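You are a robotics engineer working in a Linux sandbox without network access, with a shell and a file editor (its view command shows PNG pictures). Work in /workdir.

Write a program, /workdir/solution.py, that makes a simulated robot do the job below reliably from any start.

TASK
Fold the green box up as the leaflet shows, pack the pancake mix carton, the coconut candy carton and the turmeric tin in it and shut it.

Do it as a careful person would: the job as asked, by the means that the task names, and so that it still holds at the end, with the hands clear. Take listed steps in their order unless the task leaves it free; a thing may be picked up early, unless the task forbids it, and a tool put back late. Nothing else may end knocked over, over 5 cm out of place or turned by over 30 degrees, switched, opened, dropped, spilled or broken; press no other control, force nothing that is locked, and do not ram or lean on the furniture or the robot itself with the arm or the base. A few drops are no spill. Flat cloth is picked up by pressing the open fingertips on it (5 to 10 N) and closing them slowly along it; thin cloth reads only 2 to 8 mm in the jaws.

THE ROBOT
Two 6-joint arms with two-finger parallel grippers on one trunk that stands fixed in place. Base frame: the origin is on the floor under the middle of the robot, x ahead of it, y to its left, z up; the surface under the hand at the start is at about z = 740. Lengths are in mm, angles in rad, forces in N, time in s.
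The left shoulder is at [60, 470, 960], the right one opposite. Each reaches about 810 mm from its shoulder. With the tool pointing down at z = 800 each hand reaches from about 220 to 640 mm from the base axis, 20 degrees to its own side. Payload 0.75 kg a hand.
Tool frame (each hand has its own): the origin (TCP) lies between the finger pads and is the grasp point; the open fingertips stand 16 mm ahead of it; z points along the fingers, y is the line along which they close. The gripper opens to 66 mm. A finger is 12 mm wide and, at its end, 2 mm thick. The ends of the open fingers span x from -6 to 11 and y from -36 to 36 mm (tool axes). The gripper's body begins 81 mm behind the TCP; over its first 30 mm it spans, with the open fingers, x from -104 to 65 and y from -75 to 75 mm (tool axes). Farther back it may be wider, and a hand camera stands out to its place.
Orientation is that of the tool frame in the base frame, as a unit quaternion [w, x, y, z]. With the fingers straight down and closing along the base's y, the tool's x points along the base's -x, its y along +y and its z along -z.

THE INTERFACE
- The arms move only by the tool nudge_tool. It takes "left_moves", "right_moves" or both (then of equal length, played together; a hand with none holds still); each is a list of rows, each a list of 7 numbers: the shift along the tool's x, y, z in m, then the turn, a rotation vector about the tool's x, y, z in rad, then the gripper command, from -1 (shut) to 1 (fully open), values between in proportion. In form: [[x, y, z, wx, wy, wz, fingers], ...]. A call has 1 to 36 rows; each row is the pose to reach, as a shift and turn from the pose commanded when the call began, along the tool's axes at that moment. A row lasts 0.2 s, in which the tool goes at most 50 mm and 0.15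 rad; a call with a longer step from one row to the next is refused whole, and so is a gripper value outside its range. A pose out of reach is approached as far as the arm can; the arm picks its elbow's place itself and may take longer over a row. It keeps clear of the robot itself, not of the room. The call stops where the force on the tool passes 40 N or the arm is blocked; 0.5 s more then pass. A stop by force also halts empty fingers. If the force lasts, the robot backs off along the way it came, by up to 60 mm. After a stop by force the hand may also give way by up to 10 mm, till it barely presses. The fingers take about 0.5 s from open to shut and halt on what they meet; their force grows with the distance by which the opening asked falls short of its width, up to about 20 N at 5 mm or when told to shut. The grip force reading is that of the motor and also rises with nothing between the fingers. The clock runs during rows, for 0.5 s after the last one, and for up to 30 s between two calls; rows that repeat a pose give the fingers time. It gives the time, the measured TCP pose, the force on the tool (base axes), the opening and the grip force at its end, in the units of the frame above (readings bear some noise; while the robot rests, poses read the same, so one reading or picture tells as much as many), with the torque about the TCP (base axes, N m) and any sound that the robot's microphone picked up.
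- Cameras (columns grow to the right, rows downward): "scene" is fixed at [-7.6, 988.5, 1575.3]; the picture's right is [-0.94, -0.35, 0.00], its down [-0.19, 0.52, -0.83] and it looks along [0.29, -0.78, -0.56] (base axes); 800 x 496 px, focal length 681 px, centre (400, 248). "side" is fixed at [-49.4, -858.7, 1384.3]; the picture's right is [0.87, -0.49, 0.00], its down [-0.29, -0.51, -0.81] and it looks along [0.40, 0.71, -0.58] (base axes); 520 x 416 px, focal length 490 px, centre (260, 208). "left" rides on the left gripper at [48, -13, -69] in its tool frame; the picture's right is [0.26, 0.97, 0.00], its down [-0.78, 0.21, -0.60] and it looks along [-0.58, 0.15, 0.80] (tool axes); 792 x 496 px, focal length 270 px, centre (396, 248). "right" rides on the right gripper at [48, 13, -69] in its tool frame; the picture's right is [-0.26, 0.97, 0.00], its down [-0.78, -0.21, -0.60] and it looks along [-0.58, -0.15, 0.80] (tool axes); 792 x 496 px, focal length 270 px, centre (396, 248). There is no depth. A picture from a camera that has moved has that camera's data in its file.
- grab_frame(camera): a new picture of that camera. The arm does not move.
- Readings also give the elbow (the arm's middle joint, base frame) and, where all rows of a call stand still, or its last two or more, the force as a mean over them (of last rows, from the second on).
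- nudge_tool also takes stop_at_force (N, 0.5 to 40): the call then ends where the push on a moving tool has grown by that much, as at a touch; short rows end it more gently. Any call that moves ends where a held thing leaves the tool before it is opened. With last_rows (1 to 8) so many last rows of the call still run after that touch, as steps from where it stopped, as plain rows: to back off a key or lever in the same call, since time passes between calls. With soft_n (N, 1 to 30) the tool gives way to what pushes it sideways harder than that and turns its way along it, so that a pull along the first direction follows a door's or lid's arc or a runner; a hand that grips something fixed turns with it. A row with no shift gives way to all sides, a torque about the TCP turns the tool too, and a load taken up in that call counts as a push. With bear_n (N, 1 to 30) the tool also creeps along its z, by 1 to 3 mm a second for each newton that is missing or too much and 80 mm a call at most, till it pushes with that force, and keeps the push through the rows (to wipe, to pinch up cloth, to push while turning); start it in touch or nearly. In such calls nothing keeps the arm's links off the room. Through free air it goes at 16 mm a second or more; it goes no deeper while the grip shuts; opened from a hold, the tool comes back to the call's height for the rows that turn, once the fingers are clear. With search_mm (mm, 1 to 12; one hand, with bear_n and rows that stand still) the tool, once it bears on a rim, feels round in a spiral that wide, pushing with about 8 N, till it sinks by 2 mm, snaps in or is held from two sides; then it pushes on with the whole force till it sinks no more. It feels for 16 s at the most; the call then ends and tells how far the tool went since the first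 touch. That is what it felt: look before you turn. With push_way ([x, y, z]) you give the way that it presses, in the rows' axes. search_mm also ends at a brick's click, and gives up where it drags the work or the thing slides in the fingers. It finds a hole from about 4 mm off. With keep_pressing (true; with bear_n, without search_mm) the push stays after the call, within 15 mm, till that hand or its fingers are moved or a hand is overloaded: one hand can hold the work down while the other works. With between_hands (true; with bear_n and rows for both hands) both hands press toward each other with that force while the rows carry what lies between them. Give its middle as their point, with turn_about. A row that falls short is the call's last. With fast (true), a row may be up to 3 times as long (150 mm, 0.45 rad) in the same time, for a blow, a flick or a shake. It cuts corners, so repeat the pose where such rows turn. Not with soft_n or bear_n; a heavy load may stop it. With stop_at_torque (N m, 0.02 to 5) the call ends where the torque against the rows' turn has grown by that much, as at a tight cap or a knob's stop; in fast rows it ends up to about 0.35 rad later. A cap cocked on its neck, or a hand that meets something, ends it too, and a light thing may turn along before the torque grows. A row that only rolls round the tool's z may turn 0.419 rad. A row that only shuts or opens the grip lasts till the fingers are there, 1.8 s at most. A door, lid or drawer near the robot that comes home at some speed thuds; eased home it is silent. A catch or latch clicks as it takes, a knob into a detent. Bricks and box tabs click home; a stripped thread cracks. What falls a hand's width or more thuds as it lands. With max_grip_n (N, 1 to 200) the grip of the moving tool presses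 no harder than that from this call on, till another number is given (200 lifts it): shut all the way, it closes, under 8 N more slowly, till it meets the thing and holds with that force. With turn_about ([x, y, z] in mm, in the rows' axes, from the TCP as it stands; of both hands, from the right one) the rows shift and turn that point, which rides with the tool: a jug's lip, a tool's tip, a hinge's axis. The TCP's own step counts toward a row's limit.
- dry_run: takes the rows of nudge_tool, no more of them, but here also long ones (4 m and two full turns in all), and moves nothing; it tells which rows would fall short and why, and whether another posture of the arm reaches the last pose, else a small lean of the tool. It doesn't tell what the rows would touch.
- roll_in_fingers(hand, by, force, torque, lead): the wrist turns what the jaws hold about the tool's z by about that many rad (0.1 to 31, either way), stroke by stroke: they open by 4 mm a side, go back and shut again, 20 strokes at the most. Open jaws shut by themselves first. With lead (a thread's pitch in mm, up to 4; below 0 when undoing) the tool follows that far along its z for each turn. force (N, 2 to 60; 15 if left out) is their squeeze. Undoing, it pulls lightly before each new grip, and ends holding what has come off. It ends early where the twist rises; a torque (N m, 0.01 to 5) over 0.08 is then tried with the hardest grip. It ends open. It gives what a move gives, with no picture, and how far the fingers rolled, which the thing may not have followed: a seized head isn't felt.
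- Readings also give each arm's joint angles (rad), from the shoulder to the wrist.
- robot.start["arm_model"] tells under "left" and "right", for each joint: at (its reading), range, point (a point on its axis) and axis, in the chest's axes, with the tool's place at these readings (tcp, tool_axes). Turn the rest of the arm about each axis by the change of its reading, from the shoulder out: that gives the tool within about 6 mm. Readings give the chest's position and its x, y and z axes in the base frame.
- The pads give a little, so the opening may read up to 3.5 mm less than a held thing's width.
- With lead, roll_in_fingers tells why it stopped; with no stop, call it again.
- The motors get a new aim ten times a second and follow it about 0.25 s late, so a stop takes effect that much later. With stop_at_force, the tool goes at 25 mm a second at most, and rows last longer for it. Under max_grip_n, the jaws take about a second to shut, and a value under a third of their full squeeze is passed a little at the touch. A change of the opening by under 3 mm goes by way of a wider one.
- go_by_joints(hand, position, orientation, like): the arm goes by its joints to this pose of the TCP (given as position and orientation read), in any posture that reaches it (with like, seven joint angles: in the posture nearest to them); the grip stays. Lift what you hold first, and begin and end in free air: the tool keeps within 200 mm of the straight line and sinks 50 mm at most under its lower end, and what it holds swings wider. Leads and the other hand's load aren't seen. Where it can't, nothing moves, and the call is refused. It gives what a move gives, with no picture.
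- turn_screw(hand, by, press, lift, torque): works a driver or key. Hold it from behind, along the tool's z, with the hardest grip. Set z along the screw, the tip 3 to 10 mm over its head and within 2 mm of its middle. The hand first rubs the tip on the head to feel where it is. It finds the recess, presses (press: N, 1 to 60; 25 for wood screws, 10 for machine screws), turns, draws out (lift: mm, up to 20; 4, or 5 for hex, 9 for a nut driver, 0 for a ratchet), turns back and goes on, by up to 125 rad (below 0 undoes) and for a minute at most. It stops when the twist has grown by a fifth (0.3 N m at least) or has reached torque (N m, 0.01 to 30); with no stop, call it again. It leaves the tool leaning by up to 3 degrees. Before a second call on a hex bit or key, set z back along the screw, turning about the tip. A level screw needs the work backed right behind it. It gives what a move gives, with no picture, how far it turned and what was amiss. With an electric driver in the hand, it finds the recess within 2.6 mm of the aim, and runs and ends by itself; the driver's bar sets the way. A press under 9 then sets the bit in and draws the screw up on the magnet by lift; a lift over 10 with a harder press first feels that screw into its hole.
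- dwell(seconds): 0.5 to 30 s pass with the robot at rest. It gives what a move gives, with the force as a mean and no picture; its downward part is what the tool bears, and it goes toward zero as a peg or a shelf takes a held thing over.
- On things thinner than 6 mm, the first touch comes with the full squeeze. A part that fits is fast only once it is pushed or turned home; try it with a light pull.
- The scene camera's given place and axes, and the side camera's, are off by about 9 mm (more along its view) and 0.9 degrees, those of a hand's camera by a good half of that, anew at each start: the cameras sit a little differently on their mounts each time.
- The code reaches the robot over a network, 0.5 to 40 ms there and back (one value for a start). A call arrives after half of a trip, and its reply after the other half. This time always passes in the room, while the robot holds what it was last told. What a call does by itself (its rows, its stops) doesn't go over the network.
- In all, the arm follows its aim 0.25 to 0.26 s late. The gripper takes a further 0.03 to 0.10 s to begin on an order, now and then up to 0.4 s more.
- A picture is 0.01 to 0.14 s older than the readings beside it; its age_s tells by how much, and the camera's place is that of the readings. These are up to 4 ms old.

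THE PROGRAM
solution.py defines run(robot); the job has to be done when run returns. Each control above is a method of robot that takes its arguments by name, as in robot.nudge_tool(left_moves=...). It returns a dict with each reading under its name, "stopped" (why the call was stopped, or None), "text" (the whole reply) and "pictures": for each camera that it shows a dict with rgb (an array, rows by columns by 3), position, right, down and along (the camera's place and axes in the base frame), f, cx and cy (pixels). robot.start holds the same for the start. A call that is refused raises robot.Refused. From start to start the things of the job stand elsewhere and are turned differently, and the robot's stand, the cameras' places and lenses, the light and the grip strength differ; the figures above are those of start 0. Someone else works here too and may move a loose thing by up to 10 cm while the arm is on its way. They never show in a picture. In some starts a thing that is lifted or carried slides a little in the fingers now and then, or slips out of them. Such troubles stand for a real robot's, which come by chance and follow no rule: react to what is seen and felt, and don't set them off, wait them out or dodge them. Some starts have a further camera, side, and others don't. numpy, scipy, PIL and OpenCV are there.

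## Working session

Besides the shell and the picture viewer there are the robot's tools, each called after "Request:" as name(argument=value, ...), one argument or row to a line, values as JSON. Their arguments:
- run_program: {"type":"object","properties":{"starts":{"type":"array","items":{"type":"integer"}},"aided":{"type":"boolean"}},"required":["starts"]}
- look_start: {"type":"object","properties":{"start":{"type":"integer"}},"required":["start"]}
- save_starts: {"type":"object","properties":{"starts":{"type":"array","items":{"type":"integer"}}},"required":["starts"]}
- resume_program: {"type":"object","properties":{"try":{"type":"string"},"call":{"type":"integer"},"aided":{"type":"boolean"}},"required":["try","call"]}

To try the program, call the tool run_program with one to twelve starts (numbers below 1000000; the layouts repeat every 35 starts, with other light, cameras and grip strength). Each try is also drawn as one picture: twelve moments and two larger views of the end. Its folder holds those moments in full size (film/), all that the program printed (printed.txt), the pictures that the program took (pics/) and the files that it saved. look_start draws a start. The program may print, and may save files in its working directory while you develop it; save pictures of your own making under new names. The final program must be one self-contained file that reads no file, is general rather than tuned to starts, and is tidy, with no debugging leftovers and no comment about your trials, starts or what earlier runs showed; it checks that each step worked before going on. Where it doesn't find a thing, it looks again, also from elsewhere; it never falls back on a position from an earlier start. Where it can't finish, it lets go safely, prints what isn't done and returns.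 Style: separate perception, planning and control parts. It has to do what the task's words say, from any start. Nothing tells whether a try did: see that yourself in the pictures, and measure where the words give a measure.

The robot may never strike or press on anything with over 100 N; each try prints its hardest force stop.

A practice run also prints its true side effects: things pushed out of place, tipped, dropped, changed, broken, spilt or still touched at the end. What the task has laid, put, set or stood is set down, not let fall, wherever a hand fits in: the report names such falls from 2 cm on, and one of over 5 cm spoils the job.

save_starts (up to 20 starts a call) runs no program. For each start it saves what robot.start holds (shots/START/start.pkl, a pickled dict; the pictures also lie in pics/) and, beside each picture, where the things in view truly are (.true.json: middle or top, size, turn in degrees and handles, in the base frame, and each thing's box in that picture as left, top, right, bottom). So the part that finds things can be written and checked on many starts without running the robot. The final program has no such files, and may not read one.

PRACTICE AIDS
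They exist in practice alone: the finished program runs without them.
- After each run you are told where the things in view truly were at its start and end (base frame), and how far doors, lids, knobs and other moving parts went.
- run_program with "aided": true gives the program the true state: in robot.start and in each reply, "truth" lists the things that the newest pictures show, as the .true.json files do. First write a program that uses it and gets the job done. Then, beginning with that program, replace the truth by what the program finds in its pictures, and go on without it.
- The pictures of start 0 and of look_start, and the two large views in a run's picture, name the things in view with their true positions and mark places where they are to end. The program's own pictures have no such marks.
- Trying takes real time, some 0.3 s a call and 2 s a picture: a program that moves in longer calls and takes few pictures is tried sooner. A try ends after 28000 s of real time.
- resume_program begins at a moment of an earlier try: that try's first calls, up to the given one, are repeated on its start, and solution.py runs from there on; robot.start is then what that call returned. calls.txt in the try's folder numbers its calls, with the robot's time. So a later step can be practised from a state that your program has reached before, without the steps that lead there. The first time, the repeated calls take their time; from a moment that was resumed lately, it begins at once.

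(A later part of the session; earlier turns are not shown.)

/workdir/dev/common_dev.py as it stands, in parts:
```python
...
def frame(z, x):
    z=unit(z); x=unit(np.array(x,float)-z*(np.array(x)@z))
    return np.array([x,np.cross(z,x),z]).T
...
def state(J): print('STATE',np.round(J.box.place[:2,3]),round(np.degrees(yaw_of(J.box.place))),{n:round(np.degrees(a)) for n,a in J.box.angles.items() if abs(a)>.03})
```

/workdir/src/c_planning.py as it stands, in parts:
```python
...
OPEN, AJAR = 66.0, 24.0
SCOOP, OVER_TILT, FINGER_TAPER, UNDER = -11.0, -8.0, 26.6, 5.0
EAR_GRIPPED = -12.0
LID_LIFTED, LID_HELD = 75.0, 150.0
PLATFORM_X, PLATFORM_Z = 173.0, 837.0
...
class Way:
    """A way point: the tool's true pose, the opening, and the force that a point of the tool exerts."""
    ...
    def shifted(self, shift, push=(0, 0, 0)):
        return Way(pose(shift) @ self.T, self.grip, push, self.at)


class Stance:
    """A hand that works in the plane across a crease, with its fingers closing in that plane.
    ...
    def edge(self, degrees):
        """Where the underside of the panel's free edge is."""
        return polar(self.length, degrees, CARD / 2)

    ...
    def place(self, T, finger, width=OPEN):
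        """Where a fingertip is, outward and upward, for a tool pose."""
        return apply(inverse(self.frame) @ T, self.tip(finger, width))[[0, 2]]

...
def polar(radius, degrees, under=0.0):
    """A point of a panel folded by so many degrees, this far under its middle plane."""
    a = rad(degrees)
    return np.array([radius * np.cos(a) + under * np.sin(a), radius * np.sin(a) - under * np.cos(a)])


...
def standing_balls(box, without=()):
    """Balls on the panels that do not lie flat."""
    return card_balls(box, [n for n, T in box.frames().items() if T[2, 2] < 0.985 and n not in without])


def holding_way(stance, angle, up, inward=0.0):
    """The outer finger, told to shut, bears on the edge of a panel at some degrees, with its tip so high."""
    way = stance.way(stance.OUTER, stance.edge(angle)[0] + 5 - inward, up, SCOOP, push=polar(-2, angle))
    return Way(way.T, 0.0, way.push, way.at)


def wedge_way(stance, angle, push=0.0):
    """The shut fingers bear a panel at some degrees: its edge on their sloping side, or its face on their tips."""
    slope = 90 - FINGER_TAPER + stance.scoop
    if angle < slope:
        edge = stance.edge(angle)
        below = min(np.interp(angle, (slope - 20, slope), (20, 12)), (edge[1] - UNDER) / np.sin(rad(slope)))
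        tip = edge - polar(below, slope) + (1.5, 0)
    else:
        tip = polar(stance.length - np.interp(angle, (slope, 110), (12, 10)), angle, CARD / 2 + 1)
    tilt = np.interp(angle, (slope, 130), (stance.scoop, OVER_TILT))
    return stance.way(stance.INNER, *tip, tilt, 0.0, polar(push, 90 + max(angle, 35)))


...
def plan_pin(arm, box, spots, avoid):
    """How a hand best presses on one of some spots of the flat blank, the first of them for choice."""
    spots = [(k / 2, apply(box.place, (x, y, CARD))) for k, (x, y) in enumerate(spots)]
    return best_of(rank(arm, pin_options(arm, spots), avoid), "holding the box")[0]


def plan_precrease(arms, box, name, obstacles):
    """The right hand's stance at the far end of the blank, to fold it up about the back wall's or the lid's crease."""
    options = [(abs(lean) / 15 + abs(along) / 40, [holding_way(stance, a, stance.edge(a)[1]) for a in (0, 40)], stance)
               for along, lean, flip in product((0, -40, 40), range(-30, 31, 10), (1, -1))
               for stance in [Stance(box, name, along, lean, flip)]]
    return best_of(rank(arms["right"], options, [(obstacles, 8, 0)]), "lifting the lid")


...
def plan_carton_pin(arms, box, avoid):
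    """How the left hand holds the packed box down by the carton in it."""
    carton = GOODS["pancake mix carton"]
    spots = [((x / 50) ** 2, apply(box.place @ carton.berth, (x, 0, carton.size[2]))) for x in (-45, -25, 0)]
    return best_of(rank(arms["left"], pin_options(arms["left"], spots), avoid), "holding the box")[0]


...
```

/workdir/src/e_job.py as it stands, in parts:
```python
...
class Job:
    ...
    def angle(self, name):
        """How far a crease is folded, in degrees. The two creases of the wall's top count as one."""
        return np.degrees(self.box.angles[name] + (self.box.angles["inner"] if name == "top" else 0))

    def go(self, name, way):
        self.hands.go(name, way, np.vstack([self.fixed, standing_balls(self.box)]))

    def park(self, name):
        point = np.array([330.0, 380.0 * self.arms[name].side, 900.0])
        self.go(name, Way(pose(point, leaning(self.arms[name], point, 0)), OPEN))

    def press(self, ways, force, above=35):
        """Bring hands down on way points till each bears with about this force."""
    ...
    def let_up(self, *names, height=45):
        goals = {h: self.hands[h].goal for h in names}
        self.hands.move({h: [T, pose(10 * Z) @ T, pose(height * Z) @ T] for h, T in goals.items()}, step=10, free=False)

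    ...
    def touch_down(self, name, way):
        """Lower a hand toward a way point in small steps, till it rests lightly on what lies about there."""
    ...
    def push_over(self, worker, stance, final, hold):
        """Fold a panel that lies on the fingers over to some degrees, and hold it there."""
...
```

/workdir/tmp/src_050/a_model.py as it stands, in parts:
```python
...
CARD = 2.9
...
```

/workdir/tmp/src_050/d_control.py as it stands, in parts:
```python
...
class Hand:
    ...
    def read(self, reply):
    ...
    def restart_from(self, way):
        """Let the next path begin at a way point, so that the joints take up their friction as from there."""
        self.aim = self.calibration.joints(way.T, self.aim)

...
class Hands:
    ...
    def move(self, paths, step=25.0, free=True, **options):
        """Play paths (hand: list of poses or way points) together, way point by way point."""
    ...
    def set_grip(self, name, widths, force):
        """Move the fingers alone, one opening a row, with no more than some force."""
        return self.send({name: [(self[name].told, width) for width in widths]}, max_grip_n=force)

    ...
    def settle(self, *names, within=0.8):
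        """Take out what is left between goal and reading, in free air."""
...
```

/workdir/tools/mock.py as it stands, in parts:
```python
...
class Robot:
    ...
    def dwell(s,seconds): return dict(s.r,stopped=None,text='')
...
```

```bash
cd /workdir && cat src/e_job.py
```

```text
# =====================================================================================
# CONTROL: the job
# =====================================================================================

class Job:
    def __init__(self, robot):
        self.hands = Hands(robot)
        self.arms = {h: self.hands[h].arm for h in HANDS}
        self.box = None
        self.fixed = np.zeros((0, 4))
        self.places, self.packed = {}, []

    def angle(self, name):
        """How far a crease is folded, in degrees. The two creases of the wall's top count as one."""
        return np.degrees(self.box.angles[name] + (self.box.angles["inner"] if name == "top" else 0))

    def go(self, name, way):
        self.hands.go(name, way, np.vstack([self.fixed, standing_balls(self.box)]))

    def park(self, name):
        point = np.array([330.0, 380.0 * self.arms[name].side, 900.0])
        self.go(name, Way(pose(point, leaning(self.arms[name], point, 0)), OPEN))

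    def press(self, ways, force, above=35):
        """Bring hands down on way points till each bears with about this force."""
        hands = self.hands
        for h, way in ways.items():
            self.go(h, way.shifted(above * Z))
        push = dict.fromkeys(ways, 0.6 * force)
        hands.move({h: [w.shifted(8 * Z)] for h, w in ways.items()}, step=9, free=False)
        hands.move({h: [w, w.shifted(0 * Z, -Z * push[h] / 2), w.shifted(0 * Z, -Z * push[h])]
                    for h, w in ways.items()}, step=6, free=False)
        for _ in range(4):
            off = [h for h in ways if abs(hands[h].force[2] - force) > 3]
            if not off:
                break
            for h in off:
                push[h] = max(push[h] + np.clip(0.8 * (force - hands[h].force[2]), -6, 8), 0.5 * force)
            hands.move({h: [ways[h].shifted(0 * Z, -Z * push[h])] for h in off}, free=False)
        print("press", {h: (hands[h].force, round(push[h], 1)) for h in ways})  # DEBUG
        return push

    def let_up(self, *names, height=45):
        goals = {h: self.hands[h].goal for h in names}
        self.hands.move({h: [T, pose(10 * Z) @ T, pose(height * Z) @ T] for h, T in goals.items()}, step=10, free=False)

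    def drag(self, place):
        """Slide the blank to a place with a hand at each end of its floor."""
        plans, spots = {}, {"left": (0, -140, CARD), "right": (0, 120, CARD)}
        for h, spot in spots.items():
            start, end = apply(self.box.place, spot), apply(place, spot)
            options = pin_options(self.arms[h], [(0, start)], end - start)
            plans[h] = best_of(rank(self.arms[h], options, [(self.fixed, 15, 0), (standing_balls(self.box), 10, 0)]), "sliding the blank")[0]
        push = self.press(plans, 14)
        hands = self.hands
        first = {h: hands[h].pose[:3, 3] for h in HANDS}
        shifts = {h: [apply(blend(self.box.place, place, share), spot) - apply(self.box.place, spot)
                      for share in np.linspace(0.125, 1, 8)] for h, spot in spots.items()}
        hands.move({h: [plans[h].shifted(s, -Z * push[h]) for s in shifts[h]] for h in HANDS}, step=8, free=False)
        lead = dict.fromkeys(HANDS, 0 * Z)
        for _ in range(3):
            short = {h: (shifts[h][-1] - hands[h].pose[:3, 3] + first[h]) * (1, 1, 0) for h in HANDS}
            print("short", np.round(list(short.values())), [hands[h].force for h in HANDS])  # DEBUG
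            if max(map(np.linalg.norm, short.values())) < 3:
                break
            lead = {h: lead[h] + short[h] for h in HANDS}
            hands.move({h: [plans[h].shifted(shifts[h][-1] + lead[h], -Z * push[h])] for h in HANDS}, step=5, free=False)
        for hand in (hands[h] for h in HANDS):
            hand.aim = hand.q
        self.let_up(*HANDS)
        self.locate()

    def touch_down(self, name, way):
        """Lower a hand toward a way point in small steps, till it rests lightly on what lies about there."""
        hands, hand = self.hands, self.hands[name]
        hands.move({name: [way.shifted(10 * Z), way.shifted(5 * Z)]}, step=4, free=False)
        free, lowest, unmoved = hand.force[2], hand.pose[2, 3], 0
        for height in np.arange(3.8, -18, -1.2):
            hands.move({name: [way.shifted(height * Z)]}, free=False)
            unmoved = (unmoved + 1) * (hand.pose[2, 3] > lowest - 0.4)
            lowest = hand.pose[2, 3]
            eased = 1.5 * unmoved * (lowest < way.T[2, 3] + 2.5)
            print("  down %.1f %.1f %.1f" % (height, lowest - way.T[2, 3], hand.force[2] - free), end=";")  # DEBUG
            if unmoved and hand.force[2] > free + 7 - eased:
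                break

    def catch_edge(self, worker, stance, angle):
        """Set the outer fingertip low beside a panel's free edge and shut it softly against the edge."""
        edge = stance.edge(angle)
        if edge[1] > 16:
            self.hands.move({worker: [stance.way(stance.OUTER, *(edge + (5, -12)), SCOOP)]}, step=8)
        else:
            self.touch_down(worker, stance.way(stance.OUTER, edge[0] + 5, -CARD / 2, SCOOP))
        self.hands.set_grip(worker, [0.0] * (6 if angle < 30 else 1), 4)
        self.report("edge w%.0f" % self.hands[worker].width, worker, stance)  # DEBUG

    def nudge_edge(self, worker, stance, angle):
        """Raise a caught edge by the little that its crease's friction keeps up, and let it go."""
        hands, hand = self.hands, self.hands[worker]
        first = stance.place(hand.pose, stance.OUTER, hand.width)[1]
        hand.restart_from(holding_way(stance, angle, first - 7))
        up = first - 4
        for _ in range(18):
            hands.move({worker: [holding_way(stance, angle, up)]}, step=1.0, free=False, slew=0.012)
            if stance.place(hand.pose, stance.OUTER, hand.width)[1] > first + 1.3:
                break
            up += 0.7 + 0.35 * np.clip(hand.force[2], 0, 6)
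        self.report("nudged", worker, stance)  # DEBUG
        hands.set_grip(worker, [OPEN] * 2, 200)

    def lift_panel(self, worker, stance):
        """Carry a panel's edge up its arc by friction, till it stands steeply with the fingertip well behind it.

        The very tip holds little, so a flat panel is first nudged up and then taken lower.
        """
        hands, hand, angle = self.hands, self.hands[worker], self.angle(stance.name)
        hands.move({worker: [stance.way(stance.OUTER, *(stance.edge(angle) + (9, 9)), SCOOP)]}, max_grip_n=200)
        hands.settle(worker)
        self.catch_edge(worker, stance, angle)
        if angle < 3:
            self.nudge_edge(worker, stance, angle)
            self.catch_edge(worker, stance, angle)
        first = stance.place(hand.pose, stance.OUTER, hand.width)[1]
        top, rise = max(62.0, angle + 5), first - stance.edge(angle)[1] - 1
        hand.restart_from(holding_way(stance, angle, first - 7))
        ways = [holding_way(stance, angle, first - low, 5) for low in (5, 5, 3, 3, 3)]
        ways += [holding_way(stance, a, stance.edge(a)[1] + rise, 5)
                 for a in angle + (top - angle) * np.linspace(0, 1, int((top - angle) / 2.3) + 2) ** 1.25]
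        ways += [holding_way(stance, top + 4, stance.edge(top)[1] + min(rise, -9), 5)]
        hands.move({worker: ways}, step=4, free=False, slew=0.008, max_grip_n=5)
        self.report("raised w%.0f" % hand.width, worker, stance)  # DEBUG

    def get_behind(self, worker, stance):
        """Lift a panel till it is seen to lean on the fingertip. Gives the stance as the box then lies."""
        for _ in range(6):
            self.locate()
            rest = self.angle(stance.name)
            self.lift_panel(worker, stance.on(self.box))
            self.locate()
            stance, hand = stance.on(self.box), self.hands[worker]
            tip = stance.place(hand.pose, stance.OUTER, hand.width)
            if self.angle(stance.name) > max(52, rest + 2):
                return stance
            self.hands.set_grip(worker, [OPEN], 200)
            self.hands.move({worker: [stance.way(stance.OUTER, out, stance.length + 12, SCOOP)
                                      for out in (tip[0] + 20, stance.length + 9)]}, step=12, free=False)
        raise Failed(f"the {stance.name} could not be lifted")

    def precrease(self, name):
        """Fold the lid up a little way, so that it stays off the table."""
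        hands, hand = self.hands, self.hands["right"]
        stance, swept = plan_precrease(self.arms, self.box, name, self.fixed)
        avoid = [(swept, 16, 0), (standing_balls(self.box), 5, 0), (self.fixed, 15, 0)]
        if self.packed:
            pin = plan_carton_pin(self.arms, self.box, avoid)
        else:
            pin = plan_pin(self.arms["left"], self.box, [(0, 132)], avoid)
        self.park("left")
        self.go("right", stance.way(stance.OUTER, stance.length + 14, 30, SCOOP))
        self.press({"left": pin}, 20)
        hands.move({"right": [stance.way(stance.OUTER, stance.length + 14, 9, SCOOP)]}, max_grip_n=200)
        hands.settle("right")
        self.touch_down("right", stance.way(stance.OUTER, stance.length + 14, -CARD / 2, SCOOP))
        hands.set_grip("right", [0.0] * 6, 4)
        self.report("edge w%.0f" % hand.width, "right", stance)  # DEBUG
        first = stance.place(hand.pose, stance.OUTER, hand.width)[1]
        hand.restart_from(holding_way(stance, 0, first - 7, -9))
        ways = [holding_way(stance, 0, first - low, -7) for low in (5, 3, 3)]
        width = hand.width
        def at(a):
            way = stance.way(stance.OUTER, *polar(stance.length + 13 - (OPEN - width) / 2, a, -first), SCOOP + a, width, polar(-2, a))
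            return Way(way.T, 0.0, way.push, way.at)
        for part in (ways + [at(a) for a in (0.2, 0.6, 1.2, 2, 3.5, 5.5, 8, 11, 14)], *[[at(a - 2), at(a)] for a in (18, 22, 26, 32, 38, 44)]):
            hands.move({"right": part}, step=13, free=False, slew=0.008, max_grip_n=5)
            b = true_box(hands); S = Stance(b, "flap", 0, stance.lean, stance.flip); p = S.place(hand.pose, 1, hand.width); f = b.angles["flap"]
            print("lid %.1f flap %.1f r %.1f u %.1f w %.0f" % (np.degrees(b.angles["lid"]), np.degrees(f), p @ (np.cos(f), np.sin(f)), p @ (-np.sin(f), np.cos(f)), hand.width), np.round(S.across(hand.force)))
        hands.dwell(1.5)
        hands.move({"right": [at(a) for a in (36, 28, 20)]}, step=13, free=False, max_grip_n=5)
        hands.set_grip("right", [OPEN] * 2, 200)
        self.let_up("left")
        self.locate()

    def push_over(self, worker, stance, final, hold):
        """Fold a panel that lies on the fingers over to some degrees, and hold it there."""
        hands, hand, finger = self.hands, self.hands[worker], stance.INNER
        radius, over = stance.length - 10, min(final, 132)

        def tip():
            return stance.place(hand.pose, finger, 0.0)

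        ways = [wedge_way(stance, a, 5) for a in np.linspace(wedged_angle(stance), over, 15)]
        for part in (ways[:2], ways[2:5], ways[5:9], ways[9:]):
            hands.move({worker: part}, step=6, free=False, slew=0.012)
            self.report("over", worker, stance)  # DEBUG
        aim, goal = polar(radius, over, CARD / 2), polar(radius, final, CARD / 2)
        aim += (aim - tip()).clip(-5, 5) * (1, 0)
        for _ in range(8 * (final > over)):
            miss = tip()[1] - goal[1]
            if miss < 1:
                break
            aim += np.clip(min(0.7 * miss + 1.5, (30 - np.linalg.norm(hand.force)) / 2), 0, 10) * np.array([-0.45, -1])
            hands.move({worker: [stance.way(finger, *aim, OVER_TILT, 0.0, (-3, -5))] * 6}, step=3, free=False)
            self.report("down", worker, stance)  # DEBUG
        hands.dwell(hold)
        self.report("held", worker, stance)  # DEBUG
        ways = [wedge_way(stance, a) for a in np.linspace(final - 15, 0.6 * final - 14, 4)]
        hands.move({worker: ways + [ways[-1].shifted(stance.frame[:3, :3] @ (12, 0, 45))]}, step=12, free=False)
        self.report("done", worker, stance)  # DEBUG

    def fold_over(self, name, final, hold):
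        """Crease a panel so far over that it springs back to about where it belongs."""
        hands = self.hands
        worker, stance, pin = plan_fold(self.arms, self.box, name, final, self.fixed)
        holder, on_lid = other(worker), Box.hangs_on(name, "lid")
        print("==", name, worker, stance.along, stance.lean, stance.flip, stance.scoop, "pin", np.round(apply(inverse(stance.frame) @ pin.T, pin.at)), np.round(pin.T[:3, 2], 2))  # DEBUG
        self.park(holder)
        beside = [stance.way(stance.INNER, stance.length + 7, up, stance.scoop, 0.0) for up in (60 + 40 * on_lid, UNDER)]
        self.go(worker, beside[0])
        rocked = not on_lid and self.angle(name) < 15
        if rocked:
            avoid = [(hands.balls(worker), 25, 0), (self.fixed, 15, 0), (standing_balls(flat_lid(self.box)), 10, 0)]
            self.press({holder: plan_pin(self.arms[holder], self.box, [(0, 215), (0, 195), (0, 240)], avoid)}, 8, 80)
            self.note("rocked")  # DEBUG
        hands.move({worker: beside[1:]}, step=15)
        hands.settle(worker)
        hands.move({worker: [wedge_way(stance, max(wedged_angle(stance), self.angle(name) - 5))]}, step=6, free=False)
        self.note("under")  # DEBUG
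        if rocked:
            self.let_up(holder, height=70)
            self.note("let go")  # DEBUG
        self.press({holder: pin}, 20, 40 + 40 * on_lid)
        self.report("pinned", worker, stance)  # DEBUG
        self.push_over(worker, stance, final, hold)
        self.let_up(holder, height=45 + 35 * on_lid)
        self.locate()

    def note(self, tag):  # DEBUG
        r = self.hands.robot.grab_frame(camera="scene"); b = {t["name"]: t for t in r["truth"]}["green box"]  # DEBUG
        print(tag, b["centre"], b["yaw"], b.get("tilt"), angles(r))  # DEBUG

    def turn_ear(self, worker, name, hold, final):
        """Pinch an ear and turn it about its crease to some degrees."""
        hands, angle = self.hands, self.angle(name)
        start = ear_ways(self.box, name, *hold, [angle], 30.0)[0]
        self.go(worker, start.shifted(50 * Z))
        hands.move({worker: [start]}, step=12)
        hands.settle(worker)
        first = max(angle, EAR_GRIPPED)
        hands.move({worker: ear_ways(self.box, name, *hold, np.linspace(angle, first + 0.1, 4), 18.0)}, step=10, free=False)
        hands.set_grip(worker, [0.0] * 5, 10)
        there = ear_ways(self.box, name, *hold, np.linspace(first, final, 20))
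        hands.move({worker: there}, step=25, free=False)
        hands.dwell(2.5)
        print(name, hold, "pushed", np.degrees(true_box(hands).angles[name]).round(), np.degrees(true_box(hands).angles[PANELS[name].parent]).round(), hands[worker].force, hands[worker].width, apart(hands[worker].pose, there[-1].T))  # DEBUG
        back = ear_ways(self.box, name, *hold, [-90, *np.linspace(final, 90, 7)])[2:]
        free = Way(back[-1].T, 24.0)
        hands.move({worker: back + [free, free, free, free.shifted(50 * Z)]}, step=25, free=False, max_grip_n=200)

    def fold_ears(self, end, final):
        worker, holds, pin = plan_ears(self.arms, self.box, end, self.fixed)
        self.park(worker)
        self.press({other(worker): pin}, 15)
        for name, hold in holds.items():
            self.locate()
            self.turn_ear(worker, name, hold, final)
        self.let_up(other(worker))
        self.locate()

    def curl_inner_wall(self, stance):
        """Crease the inner wall till its edge stands well off the table."""
        inner = Stance(self.box, "top", 0, stance.lean, stance.flip)
        self.go("left", inner.way(inner.OUTER, inner.length + 8, inner.length + 10, SCOOP))
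        inner = self.get_behind("left", inner)
        self.hands["left"].grip = self.hands["left"].width
        ways = [inner.way(inner.OUTER, out, 45, SCOOP, 40.0, (-4, 0)) for out in (16, 6, 35, 64)]
        self.hands.move({"left": ways[:2]}, step=6, free=False, max_grip_n=200)
        self.report("curled", "left", inner)  # DEBUG
        self.hands.move({"left": [way.shifted(0 * Z) for way in ways[2:]] + [ways[-1].shifted(25 * Z)]}, step=10, free=False)

    def fold_front(self):
        hands = self.hands
        stance, pin = plan_front(self.arms, self.box, self.fixed)
        print("== front", stance.lean, stance.flip, "pin", np.round(apply(inverse(self.box.place) @ pin.T, pin.at)), np.round(pin.T[:3, 2], 2))  # DEBUG
        self.park("left")
        self.press({"right": pin}, 22)
        self.curl_inner_wall(stance)
        self.locate()
        state(self)  # DEBUG
        stance = stance.on(self.box)
        ways = rolling_ways(stance, self.angle("front"), self.angle("top"))
        self.go("left", ways[0].shifted(30 * Z + 15 * stance.frame[:3, 0]))
        hands.move({"left": ways[:1]}, step=10)
        for way in ways[1:]:
            hands.move({"left": [way]}, step=6, free=False)
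            b = true_box(hands, True); print("inner", np.round(stance.on(b).place(hands["left"].pose, -1, hands["left"].width)), "w%.0f" % hands["left"].width, "F", np.round(stance.across(hands["left"].force)), [round(np.degrees(b.angles[n])) for n in ("front", "top", "inner", "near side", "far side", "near front ear", "far front ear")], np.round(b.place[:2, 3]))  # DEBUG
        self.snap_tabs(stance)
        self.let_up("left")
        self.seat_tabs()
        self.let_up("right")
        self.locate()

    def snap_tabs(self, stance):
        """Pinch the double wall low down and ease it upward, till the tabs ride over the floor into their slots."""
        hands = self.hands

        def pinch(up, width):
            return Way(stance.way(stance.MIDDLE, -7 - width / 14, up, 0, 0).T, width)

        for _ in range(2):
            hands.move({"left": [pinch(25, 26), pinch(8, 28)] + [pinch(8, 0)] * 5}, step=3, free=False)
            for up in (13, 17):
                hands.move({"left": [pinch(up, 0)] * 3}, step=3, free=False)
                print("snap", hands["left"].width)  # DEBUG
                if hands["left"].width < 11:
                    hands.set_grip("left", [14, 20, 30], 200)
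                    return
        raise Failed("the tabs did not go into their slots")

    def seat_tabs(self):
        self.press({"left": wall_hold(self.box, 0, 0.0, True)}, 27)
        self.hands.dwell(2)
        print("seated", np.degrees([true_box(self.hands).angles[n] for n in ("front", "top", "inner")]).round())  # DEBUG
        self.let_up("left")

    def pack(self, name):
        hands = self.hands
        place = self.places[name]
        others = [good_balls(n, T) for n, T in self.places.items() if n != name and n not in self.packed]
        worker, hold, berth = plan_carry(self.arms, name, place, self.box, np.vstack([self.fixed, *others]))
        hand, width = hands[worker], GOODS[name].size[1]
        self.park(other(worker))
        self.go(worker, Way(pose(55 * Z) @ place @ hold, OPEN))
        hands.move({worker: [pose(28 * Z) @ place @ hold]})
        hands.settle(worker)
        hands.move({worker: [place @ hold]}, step=8)
        hands.set_grip(worker, [0.0] * 3, 200)
        print(name, worker, "width", hand.width, hand.force)  # DEBUG
        ways = [pose(Z * up) @ T @ hold for T, up in ((place, 70), (berth, 70))]
        hands.move({worker: ways}, step=20, free=False)
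        hands.settle(worker)
        hands.move({worker: [pose(12 * Z) @ berth @ hold]}, step=10, free=False)
        hands.settle(worker)
        hands.move({worker: [pose(-1 * Z) @ berth @ hold]}, step=4, free=False)
        hands.set_grip(worker, [width + 7] * 3, 200)
        self.let_up(worker)
        self.packed.append(name)
        self.locate()
        print("at", np.round(apply(inverse(self.box.place), self.places[name][:3, 3]), 1))  # DEBUG

    def tow(self, place):
        """Pull the box to a place by its front wall."""
        hands = self.hands
        self.go("left", wall_hold(self.box, -25, 34.0))
        hands.move({"left": [wall_hold(self.box, 20, 34.0)]}, step=12)
        hands.set_grip("left", [0.0] * 3, 200)
        there = Box(place, self.box.angles)
        hands.move({"left": [wall_hold(there, 19, 0.0)]}, step=12, free=False)
        hands.set_grip("left", [34.0] * 2, 200)
        self.let_up("left")
        self.locate()

    def lid_note(self, tag):  # DEBUG
        b = true_box(self.hands, True); S = Stance(b, "back", 0, 0, 1)  # DEBUG
        tips = {h: [np.round(apply(inverse(S.frame) @ self.hands[h].pose, (5.75, s * self.hands[h].width / 2, 16))[[0, 2]]).tolist() for s in (1, -1)] for h in HANDS}  # DEBUG
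        print(tag, [round(np.degrees(b.angles[n])) for n in ("back", "lid", "flap", "near wing", "far wing")], np.round(b.place[:2, 3]), round(np.degrees(yaw_of(b.place))), tips, [np.round(S.across(self.hands[h].force)).tolist() for h in HANDS])  # DEBUG

    def lift_lid(self, stance):
        """Raise the back wall by the flap, till it stays well up."""
        hands, flap = self.hands, self.angle("flap")
        start = lifting_ways(stance, flap, [0], 34.0)[0]
        self.go("right", start.shifted(-45 * start.T[:3, 2]))
        hands.move({"right": [start]}, step=12)
        hands.set_grip("right", [0.0] * 3, 200)
        self.lid_note("pinched w%.1f" % hands["right"].width)  # DEBUG
        hands.move({"right": lifting_ways(stance, flap, np.linspace(0, LID_LIFTED, 12))}, step=18, free=False)
        hands.dwell(3)
        self.lid_note("lifted w%.1f" % hands["right"].width)  # DEBUG
        back = lifting_ways(stance, flap, np.linspace(LID_LIFTED, 40, 5))
        free = Way(back[-1].T, 40.0)
        hands.move({"right": back + [free, free, free.shifted(-50 * free.T[:3, 2])]}, step=18, free=False)
        self.locate()

    def shut(self):
        hands = self.hands
        lifting, pushing, pin = plan_lid(self.arms, self.box, self.fixed)
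        print("== lid", lifting.lean, lifting.flip, pushing.lean, pushing.flip, np.round(apply(inverse(self.box.place) @ pin.T, pin.at)), np.round(pin.T[:3, 2], 2))  # DEBUG
        self.park("right")
        self.press({"left": pin}, 14)
        self.lift_lid(lifting)
        self.lid_note("rest")  # DEBUG
        ways = pushing_ways(pushing.on(self.box), np.linspace(self.angle("back") + self.angle("lid") - 10, 125, 14))
        self.go("right", ways[0].shifted(-30 * ways[0].T[:3, 2]))
        for part in (ways[:5], ways[5:10], ways[10:]):
            hands.move({"right": part}, step=15, free=False)
            self.lid_note("pushed")  # DEBUG
        self.box = self.box.folded({"back": rad(90), "lid": rad(37)})
        hands.move({"left": [pose(-up * pin.T[:3, 2] + 0.4 * up * Z) @ pin.T for up in (0, 15, 70)]}, step=12, free=False)
        self.locate()
        pushing = pushing.on(self.box)
        hands.move({"right": pushing_ways(pushing, np.linspace(125, LID_HELD, 5))}, step=10, free=False)
        self.lid_note("lower")  # DEBUG
        hands.move({"right": bracing_ways(pushing)}, step=8, free=False)
        self.lid_note("braced")  # DEBUG
        self.locate()
        stance = plan_tuck(self.arms, self.box, np.vstack([self.fixed, hands.balls("right")]))
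        ways = tucking_ways(stance)
        self.go("left", ways[0].shifted(-25 * ways[0].T[:3, 2]))
        for way in ways:
            hands.move({"left": [way]}, step=5, free=False)
            self.lid_note("tuck")  # DEBUG
        hands.move({"left": [stance.way(stance.OUTER, *lid_point(a, 165), 15, OPEN, (0, -push))
                             for a, push in ((171, 0), (175, 3), (180, 8), (180, 12))]}, step=5, free=False)
        self.lid_note("shut")  # DEBUG
        hands.dwell(3)
        self.let_up(*HANDS)
        self.lid_note("end")  # DEBUG
```

```bash
cd /workdir && cat dev/common_dev.py dev/e21.py dev/e20.py tmp/wedge_part.txt tools/build.sh; cat src/b_perception.py
```

```text
import pickle, os
def frame(z, x):
    z=unit(z); x=unit(np.array(x,float)-z*(np.array(x)@z))
    return np.array([x,np.cross(z,x),z]).T
def tips(p,R,lat=0.0):
    return pose(np.asarray(p,float)-R@np.array([5.0,lat,16.0]),R)
DOWN=frame([0,0,-1],[-1,0,0])
def truth_box(reply):
    T={t['name']:t for t in reply['truth']}; b=T['green box']
    return on_table(*b['centre'][:2],rad(b['yaw']))
def angles(reply):
    return {t['name'][10:]:t['now'] for t in reply.get('truth',[]) if 'now' in t and abs(t['now'])>.5}
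def dev_calibrate(H,box):
    views=[]
    c=box.place[:3,3]
    for h,sg in (('left',1),('right',-1)):
        H.move({other(h):[pose([300,-sg*400,980],DOWN)]},step=40)
        for (dx,dy,z,tx,ty,yaw) in [(-30,120,900,0,-.3,0),(-60,60,830,.3,-.5,1.2),(-10,130,820,-.1,-.2,-1.2),(-100,20,850,.5,-.6,0),(0,170,810,.3,0,0.3),(-70,80,880,-.1,-.6,-.7),(-40,100,810,.5,-.7,.8)]:
            R=frame([tx,ty*sg,-1],[-np.cos(yaw),np.sin(yaw)*sg,0])
            T=pose([c[0]+dx,c[1]+(dy if sg>0 else -dy-130),z],R)
            if H[h].calibration.joints(T) is None: print('skip'); continue
            H.move({h:[T,T]},step=40); views.append(H.look(h))
            print(h,'err',np.round(H[h].pose[:3,3]-T[:3,3],1))
    H.move({'right':[pose([300,-400,980],DOWN)]},step=40)
    box,n,doubt=fit_box(views,box,shift=10,reaches=(30,20,12,8,5,3,3),calibrations=[H[h].calibration for h in HANDS])
    print('box',np.round(box.place[:2,3],1),np.degrees(yaw_of(box.place)),n,doubt)
    for h in HANDS: v=H[h].calibration.values; print(h,np.round(np.degrees(v[:12]),2),np.round(v[12:15],1),np.round(np.degrees(v[15:]),2))
    return box,views
def save_state(H,box,name):
    pickle.dump((H.hand,box),open('/workdir/tmp/state_%s.pkl'%name,'wb')) if False else None
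    pickle.dump(dict(hands={h:{k:v for k,v in vars(H[h]).items() if k not in('arm','calibration')}|dict(values=H[h].calibration.values) for h in HANDS},place=box.place,angles=box.angles),open('/workdir/tmp/state_%s.pkl'%name,'wb'))
def load_state(robot,name):
    s0=pickle.load(open('/workdir/shots/0/start.pkl','rb'))
    st=robot.start
    class R0: start=s0
    H=Hands(R0); H.robot=robot
    d=pickle.load(open('/workdir/tmp/state_%s.pkl'%name,'rb'))
    for h in HANDS:
        v=dict(d['hands'][h]); H[h].calibration.values=v.pop('values'); vars(H[h]).update(v)
    return H,Box(d['place'],d['angles'])

def show(H,tag,cam='scene'):
    r=H.robot.grab_frame(camera=cam)
    T={t['name']:t for t in r.get('truth',[])}
    b=T.get('green box',{})
    print(tag,b.get('centre'),b.get('yaw'),b.get('tilt'),angles(r),'| F',H['left'].force,H['right'].force)
def tip_of(H,h,box):
    return np.round(apply(inverse(box.place)@H[h].pose,[5,0,16]),1)
def bt(box,p,z,x,lat=0.0):
    "tip pose given in box frame"
    return box.place@tips(p,frame(z,x),lat)
def stiffness(H):
    "regress joint torque on lag"
    rows=[]
    for h,told,q,F,M,way in H.log:
        a=H[h].arm; _,_,axes,T=a.links(q)
        rows.append((told-q, -(a.levers(q,T[:3,3])@F/1000+axes@M), a.weight_torques(q)))
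    d,t,g=map(np.array,zip(*rows))
    K=[]
    for j in range(6):
        A=np.c_[d[:,j],g[:,j]]; c=np.linalg.lstsq(A,t[:,j],rcond=None)[0]; K.append(c[0])
        print('joint',j,np.round(c,2),'rms',np.round(np.std(t[:,j]-A@c),3),'of',np.round(np.std(t[:,j]),3))
    return np.array(K)
def _key(r): return '/workdir/tmp/st/%.2f_%.1f_%.1f.pkl'%(r['t'],r['left_position'][0],r['right_position'][1])
_send=Hands.send
def _saving_send(self,*a,**k):
    return _save(self,_send(self,*a,**k))
def _save(self,r):
    if os.environ.get('MOCK'): return r
    pickle.dump({h:{k:v for k,v in vars(self[h]).items() if k not in('arm','calibration')}|dict(values=self[h].calibration.values) for h in HANDS}|dict(reply={k:v for k,v in r.items() if k!='pictures'}),open(_key(r),'wb'))
    return r
Hands.send=_saving_send
def resume(robot,fallback='cal12'):
    H,box=load_state(robot,fallback)
    import glob
    num=lambda f:np.array(os.path.basename(f)[:-4].split('_'),float)
    fs=[f for f in glob.glob('/workdir/tmp/st/*.pkl') if np.all(abs(num(f)-num(_key(robot.start)))<(3,4,4))]
    ds=[pickle.load(open(f,'rb')) for f in sorted(fs,key=os.path.getmtime,reverse=True)]
    far=lambda d:sum(np.abs(np.array(d['reply'][h+'_position'])-robot.start[h+'_position']).max()+.2*abs(d['reply'][h+'_grip_width']-robot.start[h+'_grip_width']) for h in HANDS)+abs(d['reply']['t']-robot.start['t'])
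    if not ds: raise SystemExit('RESYNC!! '+_key(robot.start))
    d=min(ds,key=far); print('resumed at',_key(robot.start)[16:],'off %.2f'%far(d))
    for h in HANDS:
        v=dict(d[h]); H[h].calibration.values=v.pop('values'); vars(H[h]).update(v)
    H.reply=robot.start
    return H,None
TN={'near side':'right side','far side':'left side','near wing':'right lid wing','far wing':'left lid wing','flap':'lid flap','inner':'inner wall','top':'wall top','front':'front wall','back':'back wall','lid':'lid',
 'near front ear':'right front ear','far front ear':'left front ear','near back ear':'right back ear','far back ear':'left back ear'}
_known={}
def true_box(H,look=False):
    r=H.robot.grab_frame(camera='scene') if look else H.reply
    for t in r['truth']: _known[t['name']]=t
    b=_known['green box']
    return Box(on_table(*b['centre'][:2],rad(b['yaw'])),{n:rad(_known['green box '+t]['now']) for n,t in TN.items() if 'green box '+t in _known})


def dev_locate(self,*a,**k):
    self.box=true_box(self.hands,True)
    self.places={n:pose((*_known[n]['centre'][:2],_known[n]['foot_top_z'][0]),turn(Z*rad(_known[n]['yaw']))) for n in GOODS if n in _known}
Job.locate=dev_locate
def dev_report(self,t,h,S):
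    H=self.hands; hand=H[h]; b=true_box(H); a=b.angles[S.name]; S2=S.on(b); p=S2.place(hand.pose,1,hand.width)
    sh=apply(inverse(S.frame)@S2.frame,[0,0,0])
    print(t,'tip',np.round(p,1),'r,u %.1f %.1f'%(p@(np.cos(a),np.sin(a)),p@(-np.sin(a),np.cos(a))),'F',np.round(S.across(hand.force)),'ang %.1f'%np.degrees(a),np.round(sh[:2]))
Job.report=dev_report
def job(robot):
    H,box=resume(robot)
    J=Job.__new__(Job); J.hands=H; J.arms={h:H[h].arm for h in HANDS}; J.fixed=np.zeros((0,4)); J.packed=[]; J.locate(); return J
def state(J): print('STATE',np.round(J.box.place[:2,3]),round(np.degrees(yaw_of(J.box.place))),{n:round(np.degrees(a)) for n,a in J.box.angles.items() if abs(a)>.03})
def run(robot):
    J=job(robot); H=J.hands; state(J)
    M=os.environ.get('MOCK')
    if M: Job.locate=lambda s:None
    J.precrease('lid'); state(J)
    if M: J.box=J.box.folded({'lid':rad(20)})
    if J.angle('lid')<8: return
    for n,a in (('far side',158),('near side',158)):
        J.fold_over(n,a,5); state(J)
        if M: J.box=J.box.folded({n:rad(.6*(a-10))})
def run(robot):
    J=job(robot); state(J)
    M=os.environ.get('MOCK')
    if M: Job.get_behind=lambda s,w,st:(s.lift_panel(w,st),st)[1];Job.locate=lambda s:None
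    for n,a in (('far wing',164),('near wing',164),('flap',110)):
        J.fold_over(n,a,5 if a>130 else 2); state(J)
        if M: J.box=J.box.folded({n:rad(.6*(a-10))})
    J.park('right')
    J.tow(on_table(385,30,np.pi)); state(J)
    if M: J.box.place=on_table(385,30,np.pi)
    J.shut()
    J.park('left'); J.park('right'); J.hands.dwell(5); J.locate(); state(J)
        ways += [holding_way(stance, a, stance.edge(a)[1] + first, -7) for a in (0.2, 0.6, 1.2, 2, 3.5, 5.5, 8, 11, 13, 13, 9, 5, 3)]
        hands.move({"right": ways}, step=13, free=False, slew=0.008, max_grip_n=5)
        self.report("raised w%.0f" % hand.width, "right", stance)  # DEBUG
        hands.set_grip("right", [OPEN] * 2, 200)
        stance = Stance(self.box, name, stance.along, stance.lean, stance.flip, -28)
        hands.move({"right": [stance.way(stance.INNER, stance.length + 45, 14, stance.scoop, OPEN),
                              stance.way(stance.INNER, stance.length + 14, 9, stance.scoop, 0.0)]}, step=12, free=False)
        self.touch_down("right", stance.way(stance.INNER, stance.length + 14, -CARD / 2, stance.scoop, 0.0))
        self.report("low", "right", stance)  # DEBUG
        low = stance.place(hand.pose, stance.INNER, 0.0)[1]
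        hands.move({"right": [stance.way(stance.INNER, stance.length + out, low + 0.5, stance.scoop, 0.0) for out in (14, -20)]},
                   step=6, free=False)
        self.report("under", "right", stance)  # DEBUG
        hands.move({"right": [wedge_way(stance, a, 1.5) for a in np.linspace(6, 46, 9)]}, step=14, free=False)
        hands.dwell(2)
        self.report("up", "right", stance)  # DEBUG
        ways = [wedge_way(stance, a) for a in np.linspace(46, 14, 6)]
        hands.move({"right": ways + [ways[-1].shifted(55 * stance.frame[:3, 0])]}, step=14, free=False)
#!/bin/bash
# build.sh [extra files]: concatenates src into solution.py
cd /workdir; cat src/[a-z]_*.py "$@" > solution.py

# =====================================================================================
# PERCEPTION
# =====================================================================================

class View:
    """One picture. A hand's picture knows the joint readings that it was taken at."""

    def __init__(self, picture, calibration=None, q=None):
        self.calibration, self.q = calibration, q
        self.f, self.centre = picture["f"], np.array([picture["cx"], picture["cy"]]) - 0.5
        self.given = pose(picture["position"], np.array([picture[k] for k in ("right", "down", "along")]).T)
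        self.rgb = np.asarray(picture["rgb"])
        smooth = cv2.GaussianBlur(self.rgb.astype(np.float32), (0, 0), 0.7) + 3
        self.red = smooth[..., 0]
        self.bright = smooth.max(axis=2)
        self.greenness = np.log(smooth[..., 1] / smooth[..., 0])
        self.yellowness = np.log(smooth[..., 1] / smooth[..., 2])
        self.slack = np.zeros(6)
        self.update()

    def update(self):
        """Work the camera's pose out anew from the calibration and this picture's own slack."""
        if self.calibration:
            q = self.q + self.calibration.error(self.q) + self.slack
            self.camera = self.calibration.arm.tool(q) @ self.calibration.camera_in_tool()
        else:
            self.camera = pose(self.given[:3, 3] + self.slack[:3], turn(self.slack[3:]) @ self.given[:3, :3])

    def slack_spread(self):
        return np.array([.002, .002, .003, .004, .004, .005]) if self.calibration else np.r_[[8.0] * 3, [0.012] * 3]

    def slack_twists(self):
        """How each slack value moves the camera, as rows of a turn and a shift of the origin."""
        if not self.calibration:
            return np.array([np.r_[0, 0, 0, e] for e in np.eye(3)]
                            + [np.r_[e, np.cross(self.camera[:3, 3], e)] for e in np.eye(3)])
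        arm = self.calibration.arm
        elbow, wrist, axes, _ = arm.links(self.q + self.calibration.error(self.q))
        return np.c_[axes, np.cross([arm.shoulder, arm.shoulder, elbow, wrist, wrist, wrist], axes)]

    def calibration_twists(self):
        joints = self.slack_twists()
        axes = self.calibration.tool(self.q)[:3, :3].T
        return np.vstack([joints, joints * self.calibration.arm.weight_torques(self.q)[:, None],
                          np.c_[np.zeros((3, 3)), axes], np.c_[axes, np.cross(self.camera[:3, 3], axes)]])

    def local(self, points):
        return (np.asarray(points, float) - self.camera[:3, 3]) @ self.camera[:3, :3]

    def project(self, points):
        p = self.local(points)
        return self.centre + self.f * p[..., :2] / np.maximum(p[..., 2:], 5.0)

    def on_plane(self, pixels, z):
        rays = np.c_[(np.asarray(pixels, float) - self.centre) / self.f, np.ones(len(pixels))] @ self.camera[:3, :3].T
        return self.camera[:3, 3] + rays * ((z - self.camera[2, 3]) / np.minimum(rays[:, 2:], -1e-3))

    @staticmethod
    def sample(image, pixels):
        return map_coordinates(image, [pixels[..., 1], pixels[..., 0]], order=1, cval=np.nan)

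    def fill(self, mask, corners, value=1):
        """Draw a flat polygon into a mask, cut off where it passes behind the camera."""
        p, kept = self.local(corners), []
        for a, b in zip(p, np.roll(p, -1, axis=0)):
            if a[2] > 10:
                kept.append(a)
            if (a[2] > 10) != (b[2] > 10):
                kept.append(a + (b - a) * (10 - a[2]) / (b[2] - a[2]))
        if len(kept) > 2:
            kept = np.array(kept)
            pixels = self.centre + self.f * kept[:, :2] / kept[:, 2:]
            cv2.fillPoly(mask, [np.round(pixels * 8).astype(np.int32)], value, shift=3)

    def silhouette(self, box):
        mask = np.zeros(self.red.shape, np.uint8)
        for name, frame in box.frames().items():
            self.fill(mask, apply(frame, PANELS[name].corners + Z * CARD / 2))
        return mask


def find_edges(view, box, reach):
    """Match the box's outline with steps from green to table within reach pixels of it.

    Gives the outline's points, their panels, the normals in the picture and the offsets along them.
    """
    names = list(PANELS)
    frames = box.frames()
    low = np.vstack([apply(frames[n], PANELS[n].edge_points) for n in names])
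    normal = np.vstack([PANELS[n].edge_normals @ frames[n][:3, :3].T for n in names])
    up = np.vstack([np.tile(frames[n][:3, 2], (len(PANELS[n].edge_points), 1)) for n in names])
    owner = np.concatenate([[i] * len(PANELS[n].edge_points) for i, n in enumerate(names)])
    along = view.project(low + np.cross(up, normal)) - view.project(low)
    across = np.c_[along[:, 1], -along[:, 0]] / (np.linalg.norm(along, axis=1, keepdims=True) + 1e-9)
    across *= np.sign(np.sum(across * (view.project(low + normal) - view.project(low)), axis=1))[:, None]
    outer = np.sum(across * (view.project(low + CARD * up) - view.project(low)), axis=1) > 0
    points = low + CARD * up * outer[:, None]
    pixels = view.project(points)
    covered = view.silhouette(box).astype(np.float32)
    keep = (view.local(points)[:, 2] > 40) & (view.sample(covered, pixels + 2.5 * across) < 0.3)
    keep &= view.sample(covered, pixels + 5 * across) < 0.3
    points, owner, across, pixels = points[keep], owner[keep], across[keep], pixels[keep]
    steps = np.arange(-reach - 3, reach + 3.01, 0.5)
    line = pixels[:, None] + steps[None, :, None] * across[:, None]
    red, green, yellow = (view.sample(image, line) for image in (view.red, view.greenness, view.yellowness))
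    fitting = (green[:, :-12] > 0.15) & (green[:, 12:] < 0.05) & (yellow[:, 12:] > 0.2)
    rise = np.nan_to_num(np.where(fitting, red[:, 7:-5] - red[:, 5:-7], 0))
    best = np.clip((rise * (1 - 0.4 * np.abs(steps[6:-6]) / reach)).argmax(axis=1), 1, rise.shape[1] - 2)
    a, b, c = (rise[np.arange(len(best)), best + k] for k in (-1, 0, 1))
    found = (a > 0) & (c > 0) & (b > 5)
    offset = steps[6:-6][best] + np.clip(0.25 * (a - c) / np.minimum(a - 2 * b + c, -1e-6), -0.5, 0.5)
    return points[found], owner[found], across[found], offset[found]


def fit_box(views, guess, creases=None, shift=5.0, reaches=(12, 8, 5, 3, 3), calibrations=()):
    """Fit the box's place, the given creases (name: spread) and calibrations to the pictures.

    Gives the box, the number of outline points that agree, and how uncertain each crease stays.
    """
    creases = creases or {}
    first_own = 3 + len(creases)
    first_slack = first_own + 18 * len(calibrations)
    spread = np.concatenate([[shift, shift, shift / 150], list(creases.values())]
                            + [c.SPREAD for c in calibrations] + [v.slack_spread() for v in views])
    x = np.concatenate([np.zeros(first_own)] + [c.values for c in calibrations] + [v.slack for v in views])
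    moved = np.array([[Box.hangs_on(name, crease) for crease in creases] for name in PANELS], bool)
    box = guess
    for reach in reaches:
        frames, rows, offsets = box.frames(), [], []
        own = [np.r_[0, 0, 0, X], np.r_[0, 0, 0, Y], np.r_[Z, np.cross(box.place[:3, 3], Z)]]
        for name in creases:
            axis = frames[name][:3, :3] @ PANELS[name].axis
            own.append(np.r_[axis, np.cross(apply(frames[name], PANELS[name].pivot), axis)])
        for i, view in enumerate(views):
            view.update()
            points, owner, across, offset = find_edges(view, box, reach)
            p = view.local(points)
            pull = (np.c_[across, -np.sum(across * p[:, :2], axis=1) / p[:, 2]] * view.f / p[:, 2:]) @ view.camera[:3, :3].T
            wrench = np.c_[np.cross(points, pull), pull]
            J = np.zeros((len(points), len(x)))
            J[:, :first_own] = wrench @ np.array(own).T
            J[:, 3:first_own] *= moved[owner]
            if view.calibration in calibrations:
                k = first_own + 18 * calibrations.index(view.calibration)
                J[:, k:k + 18] = -wrench @ view.calibration_twists().T
            J[:, first_slack + 6 * i:first_slack + 6 * i + 6] = -wrench @ view.slack_twists().T
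            rows.append(J)
            offsets.append(offset)
        J, offset = np.vstack(rows), np.concatenate(offsets)
        step = np.zeros(len(x))
        for scale in np.array([0.5, 0.3, 0.2, 0.15]) * reach:
            weight = 1 / (1 + ((offset - J @ step) / scale) ** 2) / max(1.5, scale) ** 2
            information = J.T @ (J * weight[:, None]) + np.diag(spread**-2.0)
            step = np.linalg.solve(information, J.T @ (weight * offset) - x / spread**2)
        x = x + step
        place = on_table(*(guess.place[:2, 3] + x[:2]), yaw_of(guess.place) + x[2])
        box = Box(place, guess.angles | {n: guess.angles[n] + x[3 + k] for k, n in enumerate(creases)})
        for k, calibration in enumerate(calibrations):
            calibration.values = x[first_own + 18 * k:first_own + 18 * k + 18]
        for i, view in enumerate(views):
            view.slack = x[first_slack + 6 * i:first_slack + 6 * i + 6]
            view.update()
    doubt = np.sqrt(np.diag(np.linalg.inv(information)))
    agreeing = int(np.sum(np.abs(offset - J @ step) < 1.0))
    return box, agreeing, dict(zip(["x", "y", "yaw", *creases], doubt))
```

```bash
cd /workdir && python3 - <<'EOF'
import re
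s=open('src/e_job.py').read()
a=s.index('    def precrease(self, name):'); b=s.index('    def push_over(')
new='''    def raise_end(self, stance):
        """Lift the far end of the blank by friction on its edge, so that it comes to rest a little off the table."""
        hands, hand = self.hands, self.hands["right"]
        hands.move({"right": [stance.way(stance.OUTER, stance.length + 14, 9, SCOOP)]}, max_grip_n=200)
        hands.settle("right")
        self.touch_down("right", stance.way(stance.OUTER, stance.length + 14, -CARD / 2, SCOOP))
        hands.set_grip("right", [0.0] * 6, 4)
        self.report("edge w%.0f" % hand.width, "right", stance)  # DEBUG
        first = stance.place(hand.pose, stance.OUTER, hand.width)[1]
        hand.restart_from(holding_way(stance, 0, first - 7, -9))
        ways = [holding_way(stance, 0, first - low, -7) for low in (5, 3, 3)]
        ways += [edge_way(stance, a, first, hand.width) for a in (0.2, 0.6, 1.2, 2, 3.5, 5.5, 8, 11, 14, 17, 20, 21, 21, 21, 21)]
        hands.move({"right": ways}, step=13, free=False, slew=0.008, max_grip_n=5)
        self.report("raised w%.0f" % hand.width, "right", stance)  # DEBUG
        hands.move({"right": [edge_way(stance, a, first, hand.width) for a in (21, 21, 17, 12, 8)]}, step=13, free=False, max_grip_n=5)
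        self.report("lowered w%.0f" % hand.width, "right", stance)  # DEBUG
        hands.set_grip("right", [OPEN] * 2, 200)

    def wedge_end(self, stance, angle):
        """Slide the shut fingers under the far end of the blank and fold it up well beyond where it is to rest."""
        hands, hand = self.hands, self.hands["right"]
        beside = stance.way(stance.INNER, stance.length + 12, UNDER, stance.scoop, 0.0)
        hands.move({"right": [stance.way(stance.INNER, stance.length + 42, 30, stance.scoop, OPEN), beside.shifted(14 * Z)]},
                   step=12, free=False)
        low = UNDER
        if stance.edge(angle)[1] < UNDER + 9:
            self.touch_down("right", stance.way(stance.INNER, stance.length + 12, -CARD / 2, stance.scoop, 0.0))
            low = stance.place(hand.pose, stance.INNER, 0.0)[1] + 0.5
        hands.move({"right": [stance.way(stance.INNER, stance.length + out, low, stance.scoop, 0.0) for out in (12, -20)]},
                   step=6, free=False)
        self.report("under", "right", stance)  # DEBUG
        hands.move({"right": [wedge_way(stance, a, 1.5) for a in np.linspace(max(angle, 6), LID_SET, 9)]}, step=14, free=False)
        hands.dwell(2)
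        self.report("up", "right", stance)  # DEBUG
        ways = [wedge_way(stance, a) for a in np.linspace(LID_SET, 14, 6)]
        hands.move({"right": ways + [ways[-1].shifted(stance.frame[:3, :3] @ (42, 0, 0))]}, step=14, free=False)

    def precrease(self, name):
        """Fold the lid up a little way, so that it stays off the table."""
        stance, swept = plan_precrease(self.arms, self.box, name, self.fixed)
        avoid = [(swept, 16, 0), (standing_balls(self.box), 5, 0), (self.fixed, 15, 0)]
        if self.packed:
            pin = plan_carton_pin(self.arms, self.box, avoid)
        else:
            pin = plan_pin(self.arms["left"], self.box, [(0, 132)], avoid)
        self.park("left")
        self.go("right", stance.way(stance.OUTER, stance.length + 14, 30, SCOOP))
        self.press({"left": pin}, 20)
        self.raise_end(stance)
        self.locate()
        state(self)  # DEBUG
        self.wedge_end(Stance(self.box, name, stance.along, stance.lean, stance.flip, -28), self.angle(name))
        self.let_up("left")
        self.locate()

'''
s=s[:a]+new+s[b:]
open('src/e_job.py','w').write(s)
s=open('src/c_planning.py').read()
s=s.replace('LID_LIFTED, LID_HELD = 75.0, 150.0','LID_SET, LID_LIFTED, LID_HELD = 46.0, 75.0, 150.0')
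s=s.replace('''def wedge_way(''','''def edge_way(stance, angle, above, width):
    """The same hold on a long panel's edge, but with the hand turning along with the panel."""
    tip = polar(stance.length + 13 - (OPEN - width) / 2, angle, -above)
    way = stance.way(stance.OUTER, *tip, SCOOP + angle, width, polar(-2, angle))
    return Way(way.T, 0.0, way.push, way.at)


def wedge_way(''',1)
open('src/c_planning.py','w').write(s)
EOF
tools/build.sh dev/common_dev.py dev/e21.py && N=60 python3 tools/mock.py runs/051_start12 52 2>&1 | tail -30
```

```text
over tip [23.3 40.5] r,u 23.3 40.5 F [ 0. -3.] ang 0.0 [0. 0.]
over tip [ 0.6 52.5] r,u 0.6 52.5 F [ 0. -3.] ang 0.0 [0. 0.]
over tip [-36.1  20.1] r,u -36.1 20.1 F [ 0. -3.] ang 0.0 [0. 0.]
down tip [-33.3  13.6] r,u -33.3 13.6 F [ 0. -3.] ang 0.0 [0. 0.]
held tip [-33.3  13.6] r,u -33.3 13.6 F [ 0. -3.] ang 0.0 [0. 0.]
done tip [25.5 99.1] r,u 25.5 99.1 F [ 0. -3.] ang 0.0 [0. 0.]
STATE [407.  72.] -174 {'lid': 20}
  plan the near side 6.4
== near side right 0 -20 -1 7 pin [-90.  -0.   1.] [-0.1  -0.63 -0.77]
  plan holding the box 10.3
MOCK unreachable left
MOCK unreachable left
MOCK unreachable left
MOCK unreachable left
press {'left': (array([ 0.4, -0.2, -2.6]), np.float64(36.8))}
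rocked [407.0, 72.0, 742.0] -174.0 0 {}
under [407.0, 72.0, 742.0] -174.0 0 {}
let go [407.0, 72.0, 742.0] -174.0 0 {}
press {'left': (array([ 0.4, -0.2, -2.6]), np.float64(44.0))}
pinned tip [45.8  0.7] r,u 45.8 0.7 F [ 0. -2.] ang 0.0 [0. 0.]
over tip [33.1 23. ] r,u 33.1 23.0 F [ 0. -2.] ang 0.0 [0. 0.]
over tip [17.9 39. ] r,u 17.9 39.0 F [ 0. -2.] ang 0.0 [0. 0.]
over tip [-2.5 47.5] r,u -2.5 47.5 F [ 0. -2.] ang 0.0 [0. 0.]
over tip [-28.1  22.2] r,u -28.1 22.2 F [ 0. -2.] ang 0.0 [0. 0.]
down tip [-29.9  15. ] r,u -29.9 15.0 F [ 0. -2.] ang 0.0 [0. 0.]
held tip [-29.9  15. ] r,u -29.9 15.0 F [ 0. -2.] ang 0.0 [0. 0.]
done tip [22.6 87.8] r,u 22.6 87.8 F [ 0. -2.] ang 0.0 [0. 0.]
STATE [407.  72.] -174 {'lid': 20, 'far side': 89}

mock time 170 calls 128
```

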